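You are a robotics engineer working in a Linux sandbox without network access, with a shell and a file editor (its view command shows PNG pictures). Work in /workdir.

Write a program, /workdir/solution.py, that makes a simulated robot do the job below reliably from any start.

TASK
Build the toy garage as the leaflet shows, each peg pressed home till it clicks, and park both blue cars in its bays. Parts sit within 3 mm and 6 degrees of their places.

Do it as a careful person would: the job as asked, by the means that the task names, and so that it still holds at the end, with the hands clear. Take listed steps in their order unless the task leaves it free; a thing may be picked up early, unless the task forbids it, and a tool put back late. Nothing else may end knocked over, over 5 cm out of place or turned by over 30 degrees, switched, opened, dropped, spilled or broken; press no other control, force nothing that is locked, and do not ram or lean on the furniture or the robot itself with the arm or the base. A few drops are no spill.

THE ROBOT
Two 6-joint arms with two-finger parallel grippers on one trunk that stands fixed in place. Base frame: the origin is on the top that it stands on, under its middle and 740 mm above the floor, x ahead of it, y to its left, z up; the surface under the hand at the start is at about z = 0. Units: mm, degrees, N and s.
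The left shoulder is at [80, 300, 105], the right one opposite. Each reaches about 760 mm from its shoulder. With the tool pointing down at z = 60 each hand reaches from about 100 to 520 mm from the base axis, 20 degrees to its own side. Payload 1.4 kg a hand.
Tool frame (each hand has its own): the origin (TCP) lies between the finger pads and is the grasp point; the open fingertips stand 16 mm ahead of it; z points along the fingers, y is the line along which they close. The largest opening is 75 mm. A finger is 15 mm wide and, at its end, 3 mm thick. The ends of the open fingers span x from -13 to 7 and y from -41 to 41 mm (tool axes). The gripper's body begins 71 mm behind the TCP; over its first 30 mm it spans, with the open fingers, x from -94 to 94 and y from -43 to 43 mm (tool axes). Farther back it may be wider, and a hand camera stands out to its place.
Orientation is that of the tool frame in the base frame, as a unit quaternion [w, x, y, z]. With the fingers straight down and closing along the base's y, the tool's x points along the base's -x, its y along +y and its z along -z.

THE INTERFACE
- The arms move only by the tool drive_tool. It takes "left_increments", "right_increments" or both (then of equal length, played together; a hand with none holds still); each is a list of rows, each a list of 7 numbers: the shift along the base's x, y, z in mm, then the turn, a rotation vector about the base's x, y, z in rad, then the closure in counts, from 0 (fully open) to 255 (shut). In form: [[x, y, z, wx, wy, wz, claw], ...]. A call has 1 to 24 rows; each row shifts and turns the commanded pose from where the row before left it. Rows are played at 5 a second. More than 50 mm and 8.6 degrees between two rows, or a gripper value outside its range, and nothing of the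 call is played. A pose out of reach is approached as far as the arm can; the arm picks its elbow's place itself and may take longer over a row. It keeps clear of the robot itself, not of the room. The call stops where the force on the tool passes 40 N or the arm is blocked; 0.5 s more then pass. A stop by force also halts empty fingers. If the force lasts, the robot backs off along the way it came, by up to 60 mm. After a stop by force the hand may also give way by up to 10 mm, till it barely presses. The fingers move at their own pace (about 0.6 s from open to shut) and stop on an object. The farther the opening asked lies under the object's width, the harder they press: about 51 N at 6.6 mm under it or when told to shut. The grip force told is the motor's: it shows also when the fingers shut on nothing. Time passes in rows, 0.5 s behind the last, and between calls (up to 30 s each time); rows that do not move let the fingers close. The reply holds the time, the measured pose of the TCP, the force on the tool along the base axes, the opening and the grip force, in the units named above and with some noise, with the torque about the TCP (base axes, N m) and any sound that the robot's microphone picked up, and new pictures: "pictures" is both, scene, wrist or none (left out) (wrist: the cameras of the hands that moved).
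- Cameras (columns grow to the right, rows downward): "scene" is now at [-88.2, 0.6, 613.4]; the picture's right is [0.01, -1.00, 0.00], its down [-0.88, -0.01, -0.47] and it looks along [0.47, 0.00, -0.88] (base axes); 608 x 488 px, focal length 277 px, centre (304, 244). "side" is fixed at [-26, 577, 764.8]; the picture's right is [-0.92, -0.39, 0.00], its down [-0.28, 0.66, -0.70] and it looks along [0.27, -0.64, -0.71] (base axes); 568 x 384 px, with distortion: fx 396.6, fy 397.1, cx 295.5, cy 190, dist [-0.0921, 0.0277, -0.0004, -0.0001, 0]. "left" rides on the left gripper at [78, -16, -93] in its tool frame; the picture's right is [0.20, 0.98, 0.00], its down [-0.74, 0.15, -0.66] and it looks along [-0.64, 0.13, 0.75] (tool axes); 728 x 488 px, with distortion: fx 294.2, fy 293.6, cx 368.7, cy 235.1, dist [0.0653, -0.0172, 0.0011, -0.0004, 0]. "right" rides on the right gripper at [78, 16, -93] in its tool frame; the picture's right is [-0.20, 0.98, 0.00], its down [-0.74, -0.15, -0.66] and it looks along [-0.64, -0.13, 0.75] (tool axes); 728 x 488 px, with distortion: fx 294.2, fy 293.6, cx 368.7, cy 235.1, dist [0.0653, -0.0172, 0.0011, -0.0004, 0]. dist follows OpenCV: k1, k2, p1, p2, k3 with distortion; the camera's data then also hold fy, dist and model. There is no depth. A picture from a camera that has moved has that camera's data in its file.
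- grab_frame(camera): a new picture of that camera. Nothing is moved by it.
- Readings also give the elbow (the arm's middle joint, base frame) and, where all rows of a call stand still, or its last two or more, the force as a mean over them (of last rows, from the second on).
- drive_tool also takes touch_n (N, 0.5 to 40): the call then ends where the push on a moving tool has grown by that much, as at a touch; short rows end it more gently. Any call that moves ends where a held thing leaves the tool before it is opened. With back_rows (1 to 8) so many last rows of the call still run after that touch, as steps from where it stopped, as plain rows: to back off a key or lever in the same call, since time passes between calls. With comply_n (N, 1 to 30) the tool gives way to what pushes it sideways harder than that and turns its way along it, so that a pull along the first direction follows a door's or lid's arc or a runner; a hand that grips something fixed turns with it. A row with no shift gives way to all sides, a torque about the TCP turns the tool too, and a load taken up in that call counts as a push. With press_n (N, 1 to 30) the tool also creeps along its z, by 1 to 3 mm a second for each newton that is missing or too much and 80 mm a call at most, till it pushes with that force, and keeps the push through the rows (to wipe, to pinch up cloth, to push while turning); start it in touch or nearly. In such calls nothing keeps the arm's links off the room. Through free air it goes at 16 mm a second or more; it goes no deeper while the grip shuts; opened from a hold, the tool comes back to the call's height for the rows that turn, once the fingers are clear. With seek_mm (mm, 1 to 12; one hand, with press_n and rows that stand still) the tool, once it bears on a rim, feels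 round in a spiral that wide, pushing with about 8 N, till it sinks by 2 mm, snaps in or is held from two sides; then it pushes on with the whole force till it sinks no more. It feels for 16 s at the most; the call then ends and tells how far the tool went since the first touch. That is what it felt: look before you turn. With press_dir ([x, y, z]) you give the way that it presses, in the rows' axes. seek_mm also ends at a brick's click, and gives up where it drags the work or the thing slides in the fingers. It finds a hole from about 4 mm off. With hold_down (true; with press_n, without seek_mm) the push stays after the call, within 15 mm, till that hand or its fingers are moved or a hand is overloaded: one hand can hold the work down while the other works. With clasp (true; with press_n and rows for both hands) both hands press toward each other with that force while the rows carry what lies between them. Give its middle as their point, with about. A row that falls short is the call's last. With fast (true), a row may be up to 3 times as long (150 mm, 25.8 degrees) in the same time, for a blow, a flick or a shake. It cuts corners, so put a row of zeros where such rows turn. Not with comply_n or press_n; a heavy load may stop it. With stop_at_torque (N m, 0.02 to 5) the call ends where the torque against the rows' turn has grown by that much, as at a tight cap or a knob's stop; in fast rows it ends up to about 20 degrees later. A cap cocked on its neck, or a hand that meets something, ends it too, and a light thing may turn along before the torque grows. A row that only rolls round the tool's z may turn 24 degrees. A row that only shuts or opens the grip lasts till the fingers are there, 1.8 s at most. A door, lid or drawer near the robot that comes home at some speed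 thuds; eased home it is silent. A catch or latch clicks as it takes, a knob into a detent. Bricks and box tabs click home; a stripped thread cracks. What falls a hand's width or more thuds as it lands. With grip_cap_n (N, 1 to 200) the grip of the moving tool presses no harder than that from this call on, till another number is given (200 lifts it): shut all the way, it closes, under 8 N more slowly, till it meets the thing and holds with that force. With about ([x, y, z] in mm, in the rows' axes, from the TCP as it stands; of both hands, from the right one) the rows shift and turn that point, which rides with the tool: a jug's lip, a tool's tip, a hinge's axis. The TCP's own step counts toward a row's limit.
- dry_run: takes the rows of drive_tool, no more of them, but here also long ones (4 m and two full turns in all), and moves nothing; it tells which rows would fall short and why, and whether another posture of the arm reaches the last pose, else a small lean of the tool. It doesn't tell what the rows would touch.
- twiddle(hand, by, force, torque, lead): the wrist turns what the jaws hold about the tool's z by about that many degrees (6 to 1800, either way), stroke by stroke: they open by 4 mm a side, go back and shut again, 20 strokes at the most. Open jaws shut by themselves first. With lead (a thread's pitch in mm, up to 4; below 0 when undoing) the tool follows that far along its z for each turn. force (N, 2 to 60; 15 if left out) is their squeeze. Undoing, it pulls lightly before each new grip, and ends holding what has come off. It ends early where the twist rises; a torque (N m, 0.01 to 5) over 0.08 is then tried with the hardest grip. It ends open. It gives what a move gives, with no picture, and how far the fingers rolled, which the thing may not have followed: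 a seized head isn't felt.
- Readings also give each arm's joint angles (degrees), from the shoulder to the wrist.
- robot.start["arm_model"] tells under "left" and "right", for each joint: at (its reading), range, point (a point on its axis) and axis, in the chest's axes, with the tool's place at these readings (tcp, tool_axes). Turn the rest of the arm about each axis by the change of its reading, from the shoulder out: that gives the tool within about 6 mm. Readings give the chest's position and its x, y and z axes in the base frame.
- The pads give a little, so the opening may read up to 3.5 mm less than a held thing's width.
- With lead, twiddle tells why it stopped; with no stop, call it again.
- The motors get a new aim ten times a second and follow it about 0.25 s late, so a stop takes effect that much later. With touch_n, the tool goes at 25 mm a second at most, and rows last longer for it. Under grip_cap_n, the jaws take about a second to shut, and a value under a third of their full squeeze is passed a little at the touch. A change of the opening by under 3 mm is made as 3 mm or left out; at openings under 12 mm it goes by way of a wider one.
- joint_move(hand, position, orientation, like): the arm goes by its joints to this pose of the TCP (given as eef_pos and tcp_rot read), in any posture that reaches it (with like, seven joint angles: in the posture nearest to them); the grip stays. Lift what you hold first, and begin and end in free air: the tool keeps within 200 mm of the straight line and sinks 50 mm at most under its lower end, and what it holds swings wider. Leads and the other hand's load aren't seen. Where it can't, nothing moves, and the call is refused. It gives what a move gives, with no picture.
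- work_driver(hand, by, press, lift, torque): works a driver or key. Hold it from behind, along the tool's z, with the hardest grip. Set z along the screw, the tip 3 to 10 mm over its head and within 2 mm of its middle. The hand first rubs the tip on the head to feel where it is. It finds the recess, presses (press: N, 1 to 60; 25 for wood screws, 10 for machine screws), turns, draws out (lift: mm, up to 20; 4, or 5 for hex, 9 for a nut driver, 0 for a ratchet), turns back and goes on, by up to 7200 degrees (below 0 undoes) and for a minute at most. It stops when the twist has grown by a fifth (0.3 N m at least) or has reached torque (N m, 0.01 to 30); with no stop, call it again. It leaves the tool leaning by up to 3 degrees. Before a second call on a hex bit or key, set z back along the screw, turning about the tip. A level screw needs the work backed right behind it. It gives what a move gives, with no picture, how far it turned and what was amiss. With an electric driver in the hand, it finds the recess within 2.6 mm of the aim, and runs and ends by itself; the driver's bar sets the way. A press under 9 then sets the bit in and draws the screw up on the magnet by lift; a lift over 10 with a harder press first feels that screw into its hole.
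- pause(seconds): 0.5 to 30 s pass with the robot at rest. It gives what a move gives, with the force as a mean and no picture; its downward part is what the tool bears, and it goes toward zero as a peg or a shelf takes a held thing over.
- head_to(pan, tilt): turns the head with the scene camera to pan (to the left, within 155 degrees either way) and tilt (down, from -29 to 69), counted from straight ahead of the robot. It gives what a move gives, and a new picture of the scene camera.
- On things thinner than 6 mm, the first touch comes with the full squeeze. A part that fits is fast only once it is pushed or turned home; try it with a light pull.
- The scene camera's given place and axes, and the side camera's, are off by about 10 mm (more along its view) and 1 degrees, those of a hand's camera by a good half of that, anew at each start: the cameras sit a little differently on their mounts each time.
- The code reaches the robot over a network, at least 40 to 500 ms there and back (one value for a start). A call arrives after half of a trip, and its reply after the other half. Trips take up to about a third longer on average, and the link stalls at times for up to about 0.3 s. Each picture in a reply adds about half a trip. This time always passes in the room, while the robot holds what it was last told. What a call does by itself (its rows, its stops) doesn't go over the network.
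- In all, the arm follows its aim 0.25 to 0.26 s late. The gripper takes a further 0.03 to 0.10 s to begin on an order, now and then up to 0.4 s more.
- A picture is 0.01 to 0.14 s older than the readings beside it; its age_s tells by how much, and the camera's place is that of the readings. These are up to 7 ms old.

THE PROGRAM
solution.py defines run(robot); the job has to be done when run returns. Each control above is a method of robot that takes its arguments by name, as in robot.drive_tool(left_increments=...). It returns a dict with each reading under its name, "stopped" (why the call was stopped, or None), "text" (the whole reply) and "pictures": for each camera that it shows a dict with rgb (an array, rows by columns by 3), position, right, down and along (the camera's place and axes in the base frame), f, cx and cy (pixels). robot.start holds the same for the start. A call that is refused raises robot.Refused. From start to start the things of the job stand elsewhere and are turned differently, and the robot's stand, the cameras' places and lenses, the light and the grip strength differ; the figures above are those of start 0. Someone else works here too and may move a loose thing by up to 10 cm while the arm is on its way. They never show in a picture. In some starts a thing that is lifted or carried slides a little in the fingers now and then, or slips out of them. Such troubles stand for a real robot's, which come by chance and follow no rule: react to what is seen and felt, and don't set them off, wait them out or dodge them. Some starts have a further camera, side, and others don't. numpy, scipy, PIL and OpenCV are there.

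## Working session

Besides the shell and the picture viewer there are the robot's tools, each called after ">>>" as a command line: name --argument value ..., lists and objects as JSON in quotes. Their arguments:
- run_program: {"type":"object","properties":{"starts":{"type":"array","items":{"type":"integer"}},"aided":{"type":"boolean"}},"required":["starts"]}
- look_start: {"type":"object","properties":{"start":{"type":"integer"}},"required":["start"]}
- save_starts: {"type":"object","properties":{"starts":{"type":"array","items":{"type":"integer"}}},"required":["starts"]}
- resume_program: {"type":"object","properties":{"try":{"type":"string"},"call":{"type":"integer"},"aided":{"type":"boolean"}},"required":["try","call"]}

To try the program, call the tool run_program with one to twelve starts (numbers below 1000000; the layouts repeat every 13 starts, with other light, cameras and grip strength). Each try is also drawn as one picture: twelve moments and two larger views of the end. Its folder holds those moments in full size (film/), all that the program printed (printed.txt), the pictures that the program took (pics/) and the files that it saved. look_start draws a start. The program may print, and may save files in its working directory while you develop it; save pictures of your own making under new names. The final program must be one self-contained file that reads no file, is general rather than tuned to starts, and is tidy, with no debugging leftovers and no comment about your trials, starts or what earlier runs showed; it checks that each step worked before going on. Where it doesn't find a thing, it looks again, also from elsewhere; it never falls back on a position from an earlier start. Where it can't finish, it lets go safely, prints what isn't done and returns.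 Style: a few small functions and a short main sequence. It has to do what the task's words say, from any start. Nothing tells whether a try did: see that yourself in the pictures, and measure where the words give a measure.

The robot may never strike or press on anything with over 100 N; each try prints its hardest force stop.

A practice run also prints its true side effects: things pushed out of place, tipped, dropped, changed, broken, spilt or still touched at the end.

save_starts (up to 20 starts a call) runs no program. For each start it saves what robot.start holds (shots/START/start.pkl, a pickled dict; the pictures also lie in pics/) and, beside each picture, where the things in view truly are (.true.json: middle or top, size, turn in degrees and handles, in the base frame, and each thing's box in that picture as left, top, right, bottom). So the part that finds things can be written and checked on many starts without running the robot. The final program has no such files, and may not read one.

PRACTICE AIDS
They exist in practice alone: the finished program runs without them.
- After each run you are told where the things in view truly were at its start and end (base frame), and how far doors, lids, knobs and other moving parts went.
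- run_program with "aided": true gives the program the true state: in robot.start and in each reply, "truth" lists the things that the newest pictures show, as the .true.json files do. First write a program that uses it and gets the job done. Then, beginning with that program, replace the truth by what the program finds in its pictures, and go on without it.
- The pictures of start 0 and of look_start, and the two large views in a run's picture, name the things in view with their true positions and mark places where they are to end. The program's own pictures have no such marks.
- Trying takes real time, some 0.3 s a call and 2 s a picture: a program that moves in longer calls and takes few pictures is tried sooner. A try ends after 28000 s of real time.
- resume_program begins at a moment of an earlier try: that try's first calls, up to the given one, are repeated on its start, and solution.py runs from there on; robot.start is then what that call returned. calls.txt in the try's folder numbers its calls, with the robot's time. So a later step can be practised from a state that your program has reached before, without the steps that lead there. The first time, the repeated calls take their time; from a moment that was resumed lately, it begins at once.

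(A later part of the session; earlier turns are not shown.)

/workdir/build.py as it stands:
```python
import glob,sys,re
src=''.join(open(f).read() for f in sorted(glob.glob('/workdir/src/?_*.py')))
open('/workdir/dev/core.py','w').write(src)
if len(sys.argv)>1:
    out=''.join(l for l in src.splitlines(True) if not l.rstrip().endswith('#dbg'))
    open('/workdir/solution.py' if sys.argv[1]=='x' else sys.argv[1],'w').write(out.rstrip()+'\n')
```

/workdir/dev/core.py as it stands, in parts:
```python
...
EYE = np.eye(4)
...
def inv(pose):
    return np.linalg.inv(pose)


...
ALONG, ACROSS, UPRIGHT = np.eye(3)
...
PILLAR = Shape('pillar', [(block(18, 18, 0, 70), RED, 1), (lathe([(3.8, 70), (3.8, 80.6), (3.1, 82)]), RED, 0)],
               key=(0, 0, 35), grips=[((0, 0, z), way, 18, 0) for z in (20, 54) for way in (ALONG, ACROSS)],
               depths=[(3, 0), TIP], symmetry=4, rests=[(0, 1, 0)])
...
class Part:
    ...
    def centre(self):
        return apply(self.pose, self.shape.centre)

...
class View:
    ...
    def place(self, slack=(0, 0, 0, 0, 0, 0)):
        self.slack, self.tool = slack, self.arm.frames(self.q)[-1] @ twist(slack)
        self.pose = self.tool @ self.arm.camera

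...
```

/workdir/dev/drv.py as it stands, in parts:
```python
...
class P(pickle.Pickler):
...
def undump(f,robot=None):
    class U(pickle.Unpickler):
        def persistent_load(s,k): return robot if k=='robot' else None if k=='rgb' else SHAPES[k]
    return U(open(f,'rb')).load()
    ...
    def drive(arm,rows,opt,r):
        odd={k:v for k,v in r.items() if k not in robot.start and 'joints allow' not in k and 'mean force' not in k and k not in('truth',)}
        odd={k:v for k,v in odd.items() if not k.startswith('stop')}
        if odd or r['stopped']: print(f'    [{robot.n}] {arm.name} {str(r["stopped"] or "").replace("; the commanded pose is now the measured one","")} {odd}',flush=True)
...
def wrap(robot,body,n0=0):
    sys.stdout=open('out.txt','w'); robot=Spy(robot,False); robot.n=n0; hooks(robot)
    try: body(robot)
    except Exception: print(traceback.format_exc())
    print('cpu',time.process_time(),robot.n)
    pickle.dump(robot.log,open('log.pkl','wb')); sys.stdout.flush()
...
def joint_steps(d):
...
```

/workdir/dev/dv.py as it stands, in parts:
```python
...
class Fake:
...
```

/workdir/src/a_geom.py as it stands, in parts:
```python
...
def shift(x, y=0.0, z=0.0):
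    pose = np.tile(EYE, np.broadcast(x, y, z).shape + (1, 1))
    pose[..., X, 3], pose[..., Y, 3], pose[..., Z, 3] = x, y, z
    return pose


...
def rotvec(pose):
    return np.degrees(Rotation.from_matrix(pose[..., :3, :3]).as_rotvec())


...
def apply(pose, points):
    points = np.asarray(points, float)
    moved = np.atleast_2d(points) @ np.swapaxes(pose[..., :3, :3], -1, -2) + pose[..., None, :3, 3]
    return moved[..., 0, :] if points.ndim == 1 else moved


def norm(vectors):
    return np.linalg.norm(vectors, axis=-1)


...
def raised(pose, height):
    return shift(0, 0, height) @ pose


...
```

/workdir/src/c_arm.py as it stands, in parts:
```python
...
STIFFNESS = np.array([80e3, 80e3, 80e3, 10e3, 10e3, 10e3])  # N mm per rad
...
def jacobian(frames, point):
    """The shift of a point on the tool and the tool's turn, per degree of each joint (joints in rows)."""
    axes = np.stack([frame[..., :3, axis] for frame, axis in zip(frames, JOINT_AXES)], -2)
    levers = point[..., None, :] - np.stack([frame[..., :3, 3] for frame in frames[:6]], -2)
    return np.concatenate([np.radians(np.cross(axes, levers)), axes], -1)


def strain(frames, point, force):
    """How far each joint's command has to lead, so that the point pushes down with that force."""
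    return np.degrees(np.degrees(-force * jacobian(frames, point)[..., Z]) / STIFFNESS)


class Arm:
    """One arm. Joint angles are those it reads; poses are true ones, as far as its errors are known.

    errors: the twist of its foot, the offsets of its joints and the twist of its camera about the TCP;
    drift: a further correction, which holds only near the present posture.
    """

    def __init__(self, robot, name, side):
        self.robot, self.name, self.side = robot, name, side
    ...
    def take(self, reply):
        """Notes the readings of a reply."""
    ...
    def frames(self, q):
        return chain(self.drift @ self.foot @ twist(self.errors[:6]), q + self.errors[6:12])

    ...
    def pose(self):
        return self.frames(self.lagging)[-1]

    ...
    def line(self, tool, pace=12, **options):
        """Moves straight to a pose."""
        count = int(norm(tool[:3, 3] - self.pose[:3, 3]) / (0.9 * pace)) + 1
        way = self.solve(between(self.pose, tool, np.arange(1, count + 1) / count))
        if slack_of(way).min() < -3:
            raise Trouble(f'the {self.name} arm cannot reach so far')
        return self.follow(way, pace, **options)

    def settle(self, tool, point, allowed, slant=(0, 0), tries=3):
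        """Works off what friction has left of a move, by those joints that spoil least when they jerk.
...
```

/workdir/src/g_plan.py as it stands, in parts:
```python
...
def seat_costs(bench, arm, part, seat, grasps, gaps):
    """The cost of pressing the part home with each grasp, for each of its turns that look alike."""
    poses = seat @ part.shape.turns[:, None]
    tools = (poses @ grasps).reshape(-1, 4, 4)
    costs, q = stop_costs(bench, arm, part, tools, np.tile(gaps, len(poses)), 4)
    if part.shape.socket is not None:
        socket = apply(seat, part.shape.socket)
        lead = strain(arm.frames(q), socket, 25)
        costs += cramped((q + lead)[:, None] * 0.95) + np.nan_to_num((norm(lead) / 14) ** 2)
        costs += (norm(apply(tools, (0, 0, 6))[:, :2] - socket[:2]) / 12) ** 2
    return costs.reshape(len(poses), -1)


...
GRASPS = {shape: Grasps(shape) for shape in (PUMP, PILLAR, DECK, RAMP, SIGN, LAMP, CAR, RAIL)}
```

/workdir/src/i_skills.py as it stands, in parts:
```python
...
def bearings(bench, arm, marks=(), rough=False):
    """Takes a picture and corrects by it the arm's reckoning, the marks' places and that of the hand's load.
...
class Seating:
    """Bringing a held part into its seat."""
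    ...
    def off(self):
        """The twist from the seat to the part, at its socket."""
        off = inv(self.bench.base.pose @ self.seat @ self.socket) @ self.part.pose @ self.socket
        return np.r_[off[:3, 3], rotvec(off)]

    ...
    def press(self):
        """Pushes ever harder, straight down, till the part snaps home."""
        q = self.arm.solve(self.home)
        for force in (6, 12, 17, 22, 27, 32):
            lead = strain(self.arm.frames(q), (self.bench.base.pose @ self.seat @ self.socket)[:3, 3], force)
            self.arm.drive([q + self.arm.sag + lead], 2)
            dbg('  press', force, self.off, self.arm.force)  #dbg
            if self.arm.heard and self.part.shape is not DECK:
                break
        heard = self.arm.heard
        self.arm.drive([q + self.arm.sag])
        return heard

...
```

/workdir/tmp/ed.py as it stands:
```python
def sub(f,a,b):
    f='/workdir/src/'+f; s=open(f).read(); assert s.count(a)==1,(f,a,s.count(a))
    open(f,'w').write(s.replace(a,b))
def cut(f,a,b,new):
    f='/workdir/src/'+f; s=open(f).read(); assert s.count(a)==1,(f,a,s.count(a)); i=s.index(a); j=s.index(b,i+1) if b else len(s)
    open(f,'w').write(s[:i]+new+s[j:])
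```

>>> run_program --starts '[13]'

```text
start 13: the program ran to its end; ended at 68 s after 30 calls; force stops 0; side effects: none; picture: runs/015_start13/film.png
truly, at the start (base frame, mm): garage base middle [253.0, -2.0, 12.0], turned 46.0 degrees; parking deck middle [399.0, 291.0, 25.0], turned -90.0 degrees; mini coupe middle [240.0, -250.0, 17.0], turned -90.0 degrees; mini coupe middle [242.0, -386.0, 17.0], turned -132.0 degrees; fuel pump middle [361.0, -336.0, 12.0], turned -78.0 degrees; fuel pump middle [400.0, -392.0, 27.0], turned -90.0 degrees; pillar middle [465.0, -218.0, 45.0], turned -90.0 degrees; pillar middle [465.0, -276.0, 45.0], turned -90.0 degrees; pillar middle [465.0, -334.0, 45.0], turned -90.0 degrees; pillar middle [465.0, -392.0, 45.0], turned -90.0 degrees; garage ramp middle [254.0, 289.0, 45.0], turned -90.0 degrees; lamp post middle [400.0, -218.0, 38.0], turned -90.0 degrees; lamp post middle [400.0, -276.0, 38.0], turned -90.0 degrees; parking sign middle [330.0, -392.0, 36.0], turned -90.0 degrees; railing middle [328.0, -234.0, 9.0], turned 103.0 degrees; railing middle [294.0, -270.0, 16.0], turned -90.0 degrees
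truly, at the end (base frame, mm): garage base middle [253.0, -2.0, 12.0], turned 46.0 degrees; parking deck middle [399.0, 291.0, 25.0], turned -90.0 degrees; mini coupe middle [240.0, -250.0, 17.0], turned -90.0 degrees; mini coupe middle [242.0, -386.0, 17.0], turned -132.0 degrees; fuel pump middle [361.0, -336.0, 12.0], turned -78.0 degrees; fuel pump middle [400.0, -392.0, 27.0], turned -90.0 degrees; pillar middle [465.0, -218.0, 45.0], turned -90.0 degrees; pillar middle [465.0, -276.0, 45.0], turned -90.0 degrees; pillar middle [465.0, -334.0, 45.0], turned -90.0 degrees; pillar middle [465.0, -392.0, 45.0], turned -90.0 degrees; garage ramp middle [254.0, 289.0, 45.0], turned -90.0 degrees; lamp post middle [400.0, -218.0, 38.0], turned -90.0 degrees; lamp post middle [400.0, -276.0, 38.0], turned -90.0 degrees; parking sign middle [330.0, -392.0, 36.0], turned -90.0 degrees; railing middle [328.0, -234.0, 9.0], turned 103.0 degrees; railing middle [294.0, -270.0, 16.0], turned -90.0 degrees
```

```bash
cd /workdir; cat runs/015_start*/out.txt
```

```text
fast row 2 steps farther than a row can; nothing moved
slow mean [-0.08 -0.05  0.06  0.09  0.02 -0.04] std [0.08 0.18 0.29 0.22 0.08 0.14] creep [ 0.02  0.06 -0.1   0.1   0.   -0.06]
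runup mean [ 0.22  0.54  0.56 -0.12 -0.   -0.11] std [0.16 0.14 0.16 0.18 0.09 0.12] creep [ 0.01  0.07 -0.13  0.1  -0.    0.01]
step mean [ 0.1  -0.14  0.4   0.01 -0.09  0.18] std [0.21 0.41 0.18 0.24 0.11 0.29] creep [ 0.01 -0.02 -0.02 -0.01 -0.    0.01]
cpu 0.69618581 29
```

```bash
cd /workdir/dev; python - <<'E'
from drv import *
J=joint_steps('../runs/013_start0'); last=None
for n,h,aims,q0,q1,r in J:
    if 66<=n<=72 or 120<=n<=123 or 194<=n<=198 or 260<=n<=265:
        print(n,len(aims)-1,'dt',round(r['clock']-last,1),'cmd',aims[-1]-aims[0],'moved',q1-q0,'lead1',aims[-1]-q1,r[h+'_ft_force'])
    last=r['clock']
E
grep -n "look\|  off\|truth" ../runs/013_start0/out.txt | sed -n 5,14p | cut -c1-200
```

```text
66 1 dt 0.7 cmd [0. 0. 0. 0. 0. 0.] moved [-0.02 -0.03  0.06 -0.08  0.   -0.02] lead1 [-0.13  0.84  0.22 -0.79 -0.76 -0.55] [-0.1, -0.8, -0.4]
67 5 dt 1.7 cmd [ 0.    0.   -0.    0.   -0.   -0.42] moved [-0.01  0.07 -0.06  0.02 -0.03 -0.34] lead1 [-0.12  0.77  0.28 -0.81 -0.73 -0.62] [-0.5, -0.3, 0.6]
68 5 dt 1.6 cmd [ 0.    1.3   0.   -1.36 -0.78  0.  ] moved [ 0.02  0.51 -0.   -0.34 -0.19 -0.15] lead1 [-0.14  1.55  0.28 -1.83 -1.32 -0.47] [-2.0, -0.3, 4.5]
69 2 dt 1.0 cmd [-0.64 -0.04  1.65 -1.32  2.07  1.8 ] moved [-0.14 -0.05  0.11 -0.11  0.37  0.21] lead1 [-0.64  1.57  1.82 -3.03  0.38  1.11] [-1.4, -1.1, 10.7]
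70 2 dt 0.9 cmd [ 0.69 -1.6  -2.09  3.04 -0.65 -0.87] moved [ 0.1  -0.12 -0.07  0.14 -0.05 -0.07] lead1 [-0.05  0.09 -0.2  -0.13 -0.22  0.32] [-0.5, 0.0, -0.2]
71 2 dt 18.2 cmd [ 0.  0.  0.  0. -0.  0.] moved [-0.11 -0.9   3.29 -4.29  0.41  0.33] lead1 [ 0.06  0.99 -3.48  4.16 -0.63 -0.01] [-0.8, -2.7, 9.8]
72 3 dt 1.2 cmd [-0.09  1.94  2.52 -1.52  0.1   0.16] moved [ 0.    0.24  0.15 -0.16  0.07  0.03] lead1 [-0.03  2.68 -1.12  2.8  -0.59  0.11] [-1.4, -2.5, 18.6]
120 5 dt 1.6 cmd [-1.8   1.1  -0.   -1.23 -0.   -0.  ] moved [-0.64  0.37  0.03 -0.38  0.12  0.15] lead1 [-0.88  1.53  0.48 -1.45 -0.81  0.46] [1.5, 1.9, 5.4]
121 2 dt 1.0 cmd [-0.32  0.    1.54 -1.27  2.65 -1.39] moved [-0.77 -0.08  0.13 -0.27  1.68 -0.62] lead1 [-0.43  1.61  1.89 -2.45  0.16 -0.31] [0.8, 0.6, 10.2]
122 2 dt 1.0 cmd [ 0.47 -1.55 -1.89  2.2  -0.13  0.34] moved [ 0.11 -0.06 -0.03 -0.01 -0.   -0.12] lead1 [-0.07  0.11  0.04 -0.24  0.03  0.15] [1.3, -1.5, 0.5]
123 2 dt 17.6 cmd [ 0.  0.  0.  0. -0.  0.] moved [ 0.36 -0.44  0.82 -1.07 -0.66 -0.05] lead1 [-0.43  0.55 -0.78  0.82  0.69  0.19] [-2.0, 1.9, 11.4]
194 5 dt 1.6 cmd [-0.   -0.17  0.    0.    0.   -0.  ] moved [ 0.06  0.01 -0.01  0.02 -0.05  0.  ] lead1 [ 0.56 -1.62 -8.46  8.87  0.19 -0.69] [1.3, 0.8, -0.3]
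195 5 dt 1.6 cmd [ 0.    4.15  0.   -1.45  0.   -0.81] moved [ 0.04  1.86 -0.52  0.16  0.13 -1.02] lead1 [ 0.52  0.67 -7.94  7.27  0.06 -0.48] [-1.2, -2.0, 9.9]
196 3 dt 1.1 cmd [-1.28 -3.73  3.24 -2.97  0.32  1.9 ] moved [-0.62 -2.23  1.84 -1.5   0.16  0.66] lead1 [-0.13 -0.83 -6.54  5.79  0.22  0.77] [-1.3, -0.9, 9.6]
197 2 dt 1.0 cmd [ 0.38  0.85 -2.7   3.87 -0.62 -0.91] moved [-0.02 -0.1   0.04  0.02 -0.02 -0.12] lead1 [ 0.27  0.12 -9.27  9.63 -0.39 -0.02] [-2.2, -1.1, 1.9]
198 2 dt 17.6 cmd [0. 0. 0. 0. 0. 0.] moved [ 0.03 -0.27  0.27 -0.33  0.24  0.2 ] lead1 [ 0.23  0.39 -9.55  9.96 -0.63 -0.22] [0.7, -1.0, 9.1]
260 5 dt 1.5 cmd [ 0.   -0.    0.    0.   -1.33  2.06] moved [ 0.07 -0.01  0.01  0.05 -0.29  0.68] lead1 [ 0.19 -1.65 -0.13  0.79 -1.17  0.75] [0.5, 0.8, -0.1]
261 5 dt 1.6 cmd [-1.53  3.78  0.   -3.25  0.   -2.3 ] moved [-0.74  1.69 -0.01 -1.15  0.22 -0.81] lead1 [-0.59  0.44 -0.12 -1.32 -1.39 -0.74] [-1.2, -2.1, 4.7]
262 2 dt 1.0 cmd [-0.11 -1.64  2.06 -1.7   1.84 -0.1 ] moved [-0.13 -0.5   0.47 -0.48  0.46 -0.4 ] lead1 [-0.57 -0.7   1.46 -2.54 -0.01 -0.44] [-1.2, -0.3, 7.6]
263 2 dt 1.0 cmd [ 0.66  0.04 -2.03  2.39 -0.57  0.61] moved [ 0.18 -0.1  -0.09  0.09 -0.07 -0.01] lead1 [-0.08 -0.56 -0.48 -0.24 -0.51  0.17] [0.2, -1.1, 1.7]
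264 2 dt 17.4 cmd [ 0.  0.  0.  0. -0.  0.] moved [ 0.31 -1.38  1.59 -1.57 -0.26  0.66] lead1 [-0.4   0.82 -2.07  1.33 -0.25 -0.48] [-0.5, -3.2, 10.6]
265 3 dt 1.1 cmd [-0.07  1.53  2.47 -0.94 -0.01  0.11] moved [ 0.01  0.5  -0.02  0.    0.1  -0.12] lead1 [-0.48  1.85  0.42  0.39 -0.37 -0.26] [-1.3, -4.7, 18.2]
12:    [60] look right [ 0.46  0.14 -0.97  0.17  0.15 -0.12] base:0.96/202 pump*:0.99/83 slid [ 1.38 -0.05 -0.74 -0.67  0.49 -0.03]
13:      truth-mine (base frame) [-0.02 -0.33 -0.8 ] yaw -1.0 tilt 1
14:  off [ 4.22  0.67 39.3   0.75 -0.54 -0.41]
15:    [62] look right [ 0.13 -0.15 -0.16  0.09 -0.04 -0.01] base:0.90/215 pump*:0.94/83 slid [ 1.22 -0.09 -0.5  -0.71  0.74 -0.08]
16:      truth-mine (base frame) [ 0.35 -0.61 -0.88] yaw -1.0 tilt 0
17:  off [ 2.91  0.24 14.38  0.33  0.14 -0.34]
18:    [66] look right [ 0.3   0.51  0.2  -0.18  0.14  0.02] base:0.90/215 pump*:0.89/83 slid [ 1.16 -0.07 -0.43 -0.67  0.71 -0.26]
19:      truth-mine (base frame) [ 0.29 -0.25 -0.23] yaw -1.0 tilt 0
20:  off [ 2.89 -0.89 11.73  0.13 -0.02  0.08]
28:    [74] look right [-0.32 -1.78 -0.78 -0.05 -0.15  0.15] base:0.88/208 pump*:0.77/83 slid [ 0.75 -0.14 -0.14 -0.36  0.53 -0.32]
```

```bash
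cd /workdir
cd tmp; python - <<'E'
from ed import *
cut('c_arm.py','def strain(','class Arm','''def strain(frames, point, force):
    """How far each joint's command has to lead, so that the point pushes with that force."""
    return np.degrees(np.degrees(jacobian(frames, point)[..., :3] @ force) / STIFFNESS)


''')
sub('g_plan.py',"strain(arm.frames(q), socket, 25)","strain(arm.frames(q), socket, -25 * UPRIGHT)")
sub('i_skills.py',"[:3, 3], force)","[:3, 3], -force * UPRIGHT)")
E
cd ..; python build.py; cat > solution.py <<'E'
import sys; sys.path.insert(0,'/workdir/dev')
from drv import *
def body(robot):
    bench=undump('/workdir/runs/011_start0/cp0136.pkl',robot); arm=bench.arms[1]
    J={j[0]:j for j in joint_steps('/workdir/runs/011_start0')}; arm.aim=J[164][2][-1]; arm.take(robot.start); arm.claw=255; arm.drift=EYE
    l=bench.arms[0]; l.take(robot.start)
    part=min([p for p in bench.parts if p.shape is PILLAR],key=lambda p:abs(p.centre[1]+342)); arm.load=part; arm.grasp=GRASPS[PILLAR].poses[234]
    part.carrier=arm; part.place=shift(2.4,0,-3.6)@inv(arm.grasp); seat=shift(0,-68,14)@PILLAR.turns[1]
    seat=min([shift(0,-68,14)@t for t in PILLAR.turns],key=lambda s:norm(rotvec(inv(bench.base.pose@s)@part.pose)))
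    S=Seating(bench,part,seat); arm.line(raised(arm.pose,8)); bearings(bench,arm,S.marks,True); rng=np.random.default_rng(0)
    arm.line(raised(S.home,13)); bearings(bench,arm,S.marks); print(S.off)
    for k in range(14):
        a=rng.uniform(0,6.3); r=[.6,1,1.4,1.8,2.2,1.2,2.6][k%7]; off=shift(r*np.cos(a),r*np.sin(a),0)
        point=part.place[:3,3]; Jc=jacobian(arm.frames(arm.q),apply(arm.pose,point))[1]; slant=Jc[:2]/Jc[2]
        arm.settle(off@shift(*slant*3,13)@S.home,point,[.7,.7,1.5,2,2,2],slant,2)
        o=S.off; at=o[:2]-(inv(bench.base.pose@seat)[:2,:2]@slant)*(o[2]-10); up=arm.aim.copy()
        dq=-(o[2]-10+4)/Jc[2]; lead=arm.aim[1]-arm.q[1]-arm.sag[1]
        arm.drive([arm.aim+[0,1.2-lead,0,0,0,0],arm.aim+[0,1.2-lead+dq/2,0,0,0,0],arm.aim+[0,1.2-lead+dq,0,0,0,0]],2)
        print(k,'from',o,'at',at,'->',S.off,arm.force)
        base=arm.aim.copy()
        for lo,hi in ((1,3),(3,4.5)):
            if S.off[2]<7.5: break
            t=np.arange(1,23); A=np.linspace(lo,hi,22); fr=arm.frames(arm.q); P=apply(arm.pose,point)
            arm.drive([base+strain(fr,P,np.array([x*np.cos(u*np.pi/4),x*np.sin(u*np.pi/4),0])) for u,x in zip(t,A)]+[base],1)
            print('     wiggle',hi,S.off,arm.force)
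        arm.line(raised(arm.pose,14.5-S.off[2]))
    bearings(bench,arm,S.marks); print(S.off)
def run(robot): wrap(robot,body,164)
E
```

```text
(no output)
```

>>> resume_program --try "011_start0" --call 164

```text
start 0: the program ran to its end; ended at 276 s after 0 calls; force stops 0; side effects: garage pillar is still touched; picture: runs/016_start0/film.png
truly, at the start (base frame, mm): garage base middle [253.0, -2.0, 12.0], turned 46.0 degrees; parking deck middle [399.0, 291.0, 25.0], turned -90.0 degrees; mini coupe middle [240.0, -250.0, 17.0], turned -90.0 degrees; mini coupe middle [242.0, -386.0, 17.0], turned -132.0 degrees; fuel pump middle [361.0, -336.0, 12.0], turned -78.0 degrees; fuel pump middle [400.0, -392.0, 27.0], turned -90.0 degrees; pillar middle [465.0, -218.0, 45.0], turned -90.0 degrees; pillar middle [465.0, -276.0, 45.0], turned -90.0 degrees; pillar middle [465.0, -334.0, 45.0], turned -90.0 degrees; pillar middle [465.0, -392.0, 45.0], turned -90.0 degrees; garage ramp middle [254.0, 289.0, 45.0], turned -90.0 degrees; lamp post middle [400.0, -218.0, 38.0], turned -90.0 degrees; lamp post middle [400.0, -276.0, 38.0], turned -90.0 degrees; parking sign middle [330.0, -392.0, 36.0], turned -90.0 degrees; railing middle [328.0, -234.0, 9.0], turned 103.0 degrees; railing middle [294.0, -270.0, 16.0], turned -90.0 degrees
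truly, at the end (base frame, mm): garage base middle [253.0, -2.0, 12.0], turned 45.0 degrees; parking deck middle [399.0, 291.0, 25.0], turned -90.0 degrees; mini coupe middle [240.0, -250.0, 17.0], turned -90.0 degrees; mini coupe middle [242.0, -386.0, 17.0], turned -132.0 degrees; fuel pump middle [193.0, -63.0, 37.0], turned 45.0 degrees; fuel pump middle [227.0, -29.0, 37.0], turned 45.0 degrees; pillar middle [465.0, -218.0, 45.0], turned -90.0 degrees; pillar middle [465.0, -276.0, 45.0], turned -90.0 degrees; pillar middle [299.0, -51.0, 65.0], turned -44.0 degrees; pillar middle [465.0, -392.0, 45.0], turned -90.0 degrees; garage ramp middle [254.0, 289.0, 45.0], turned -90.0 degrees; lamp post middle [400.0, -218.0, 38.0], turned -90.0 degrees; lamp post middle [400.0, -276.0, 38.0], turned -90.0 degrees; parking sign middle [330.0, -392.0, 36.0], turned -90.0 degrees; railing middle [328.0, -234.0, 9.0], turned 103.0 degrees; railing middle [294.0, -270.0, 16.0], turned -90.0 degrees
```

```bash
cd /workdir; cat runs/016*/out.txt | cut -c1-200
```

```text
Traceback (most recent call last):
  File "/workdir/dev/drv.py", line 38, in wrap
    try: body(robot)
         ~~~~^^^^^^^
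  File "solution.py", line 5, in body
    J={j[0]:j for j in joint_steps('/workdir/runs/011_start0')}; arm.aim=J[164][2][-1]; arm.take(robot.start); arm.claw=255; arm.drift=EYE
                       ~~~~~~~~~~~^^^^^^^^^^^^^^^^^^^^^^^^^^^^
  File "/workdir/dev/drv.py", line 89, in joint_steps
    a.take(r); out.append((n,a.name,np.array(aims),q0,a.q,r))
    ~~~~~~^^^
  File "/workdir/dev/core.py", line 364, in take
    self.picture = reply['pictures'].get(self.name)
                   ~~~~~^^^^^^^^^^^^
KeyError: 'pictures'

cpu 0.60627006 164
```

```bash
cd /workdir; sed -i "s/a.take(r); out.append/a.take(dict(r,pictures={})); out.append/" dev/drv.py; cd dev; python -c "
from drv import *
b=undump('/workdir/runs/011_start0/cp0136.pkl',Fake(0)); print(len(joint_steps('/workdir/runs/011_start0')), vars(b.arms[1]).keys())"
```

```text
130 dict_keys(['robot', 'name', 'side', 'foot', 'mount', 'errors', 'drift', 'sag', 'claw', 'heard', 'lagging', 'load', 'q', 'gap', 'force', 'reply', 'aim', 'parked', 'grasp', 'leeway'])
```

>>> resume_program --try "011_start0" --call 164

```text
start 0: the program ran to its end; ended at 372 s after 61 calls; force stops 0; side effects: garage pillar is still touched; picture: runs/017_start0/film.png
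truly, at the start (base frame, mm): garage base middle [253.0, -2.0, 12.0], turned 46.0 degrees; parking deck middle [399.0, 291.0, 25.0], turned -90.0 degrees; mini coupe middle [240.0, -250.0, 17.0], turned -90.0 degrees; mini coupe middle [242.0, -386.0, 17.0], turned -132.0 degrees; fuel pump middle [361.0, -336.0, 12.0], turned -78.0 degrees; fuel pump middle [400.0, -392.0, 27.0], turned -90.0 degrees; pillar middle [465.0, -218.0, 45.0], turned -90.0 degrees; pillar middle [465.0, -276.0, 45.0], turned -90.0 degrees; pillar middle [465.0, -334.0, 45.0], turned -90.0 degrees; pillar middle [465.0, -392.0, 45.0], turned -90.0 degrees; garage ramp middle [254.0, 289.0, 45.0], turned -90.0 degrees; lamp post middle [400.0, -218.0, 38.0], turned -90.0 degrees; lamp post middle [400.0, -276.0, 38.0], turned -90.0 degrees; parking sign middle [330.0, -392.0, 36.0], turned -90.0 degrees; railing middle [328.0, -234.0, 9.0], turned 103.0 degrees; railing middle [294.0, -270.0, 16.0], turned -90.0 degrees
truly, at the end (base frame, mm): garage base middle [240.0, -16.0, 12.0], turned 47.0 degrees; parking deck middle [399.0, 291.0, 25.0], turned -90.0 degrees; mini coupe middle [240.0, -250.0, 17.0], turned -90.0 degrees; mini coupe middle [242.0, -386.0, 17.0], turned -132.0 degrees; fuel pump middle [183.0, -79.0, 37.0], turned 47.0 degrees; fuel pump middle [215.0, -43.0, 37.0], turned 47.0 degrees; pillar middle [465.0, -218.0, 45.0], turned -90.0 degrees; pillar middle [465.0, -276.0, 45.0], turned -90.0 degrees; pillar middle [305.0, -49.0, 67.0], turned -44.0 degrees; pillar middle [465.0, -392.0, 45.0], turned -90.0 degrees; garage ramp middle [254.0, 289.0, 45.0], turned -90.0 degrees; lamp post middle [400.0, -218.0, 38.0], turned -90.0 degrees; lamp post middle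 [400.0, -276.0, 38.0], turned -90.0 degrees; parking sign middle [330.0, -392.0, 36.0], turned -90.0 degrees; railing middle [328.0, -234.0, 9.0], turned 103.0 degrees; railing middle [294.0, -270.0, 16.0], turned -90.0 degrees
```

```bash
cd /workdir; cat runs/017*/out.txt | cut -c1-200
```

```text
    [166] look right [ 1.23  0.32  0.46 -0.4   0.18  0.06] base:0.95/151 pump:0.76/127 pillar*:0.96/74 slid [ 4.75 -0.03 -5.44 -0.62 -3.51 -0.34]
    [168] look right [-0.55 -0.75 -0.25  0.12 -0.12  0.02] base:0.97/150 pump:0.80/116 pillar*:0.95/74 slid [ 4.6  -0.07 -5.41 -0.53 -3.32 -0.12]
[-1.41 -1.38 13.07 -0.14  0.19 -0.15]
0 from [-0.33  0.41 12.82  0.2  -0.09 -0.1 ] at [-0.39  1.03] -> [ 0.08  0.16  7.04  1.15 -0.07 -0.04] [-0.3 -0.7  0.2]
1 from [ 0.77 -1.05 13.55  1.14 -0.22 -1.39] at [ 0.7  -0.28] -> [ 0.15 -0.85  8.58  1.94 -0.1  -1.45] [-2.4 -1.9  0.6]
     wiggle 3 [ 1.39  1.78  5.29  3.07 -0.52 -1.63] [-2.2 -1.3 -0.3]
2 from [-1.32 -1.12 12.97  1.15 -0.08  0.59] at [-1.38 -0.45] -> [-1.05  1.27  9.72  2.02 -0.15  0.37] [-0.8 -2.3  4.4]
     wiggle 3 [-0.89  1.39  9.64  2.14 -0.16  0.06] [-1.5 -1.2  3.9]
     wiggle 4.5 [ 0.29 25.52  3.9   7.44 -0.91 -0.51] [-1.4 -0.8  4.7]
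3 from [-1.54 -7.11 16.1  -0.1  -0.69  1.01] at [-1.65 -5.63] -> [-1.52 -4.06  1.62  2.06 -0.75  0.8 ] [0.1 1.  0.2]
4 from [-2.38  0.7  12.25  1.38 -0.59  1.41] at [-2.42  1.18] -> [-2.22  1.81  3.83  2.52 -0.67  1.29] [-0.9  0.4  1.1]
5 from [-1.53 -1.07 12.88  2.11 -0.88  0.26] at [-1.58 -0.42] -> [-1.61  0.13  4.31  3.45 -0.85 -0.2 ] [-2.  -1.6 -0.7]
6 from [-0.23  1.34 13.37  1.38 -1.2  -0.2 ] at [-0.29  2.08] -> [ 0.14  1.74  2.48  2.7  -1.31 -0.47] [-0.2 -0.9 -0.1]
7 from [-0.28 -0.89 13.2   0.95 -1.22 -0.31] at [-0.34 -0.18] -> [-0.49  1.01  4.72  2.35 -1.19 -0.34] [-0.8 -0.1  0.2]
8 from [-0.94 -0.11 11.62  1.05 -1.17  0.04] at [-0.97  0.23] -> [-0.15  1.42  4.98  2.03 -1.41  0.11] [0.3 0.5 0.2]
9 from [-2.01 -1.51 13.2   1.56 -1.04  1.1 ] at [-2.07 -0.82] -> [-1.72  0.86  4.43  2.94 -1.15  0.94] [0.5 0.6 1.1]
10 from [-1.78 -0.14 12.34  1.15 -1.09  0.97] at [-1.83  0.38] -> [-2.09  1.86  4.12  2.28 -1.15  0.89] [-0.4  0.5 -0.7]
11 from [-1.27 -3.72 13.86  1.3  -1.33 -0.15] at [-1.34 -2.83] -> [-1.2  -3.01  4.85  2.48 -1.36 -0.34] [-1.  -1.9 -0.4]
12 from [-1.52 -0.76 13.21  0.87 -1.29 -0.41] at [-1.58 -0.07] -> [-1.5   1.05  5.24  2.31 -1.33 -0.45] [-0.4  0.9 -0.5]
13 from [-2.15 -3.91 14.    1.48 -1.24 -0.19] at [-2.21 -3.03] -> [-2.11 -2.91  5.21  2.8  -1.28 -0.21] [-1.4 -2.1 -1.2]
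    [225] look right [-0.39 -0.53  2.63 -1.02  0.56  0.61] base:0.47/160 pump:0.19/102 pillar*:0.96/74 slid [ 2.88 -0.39 -3.92 -0.32 -1.77 -0.68]
[-2.46 -0.64  9.9   5.24 -2.1  -1.25]
cpu 1.142971359 225
```

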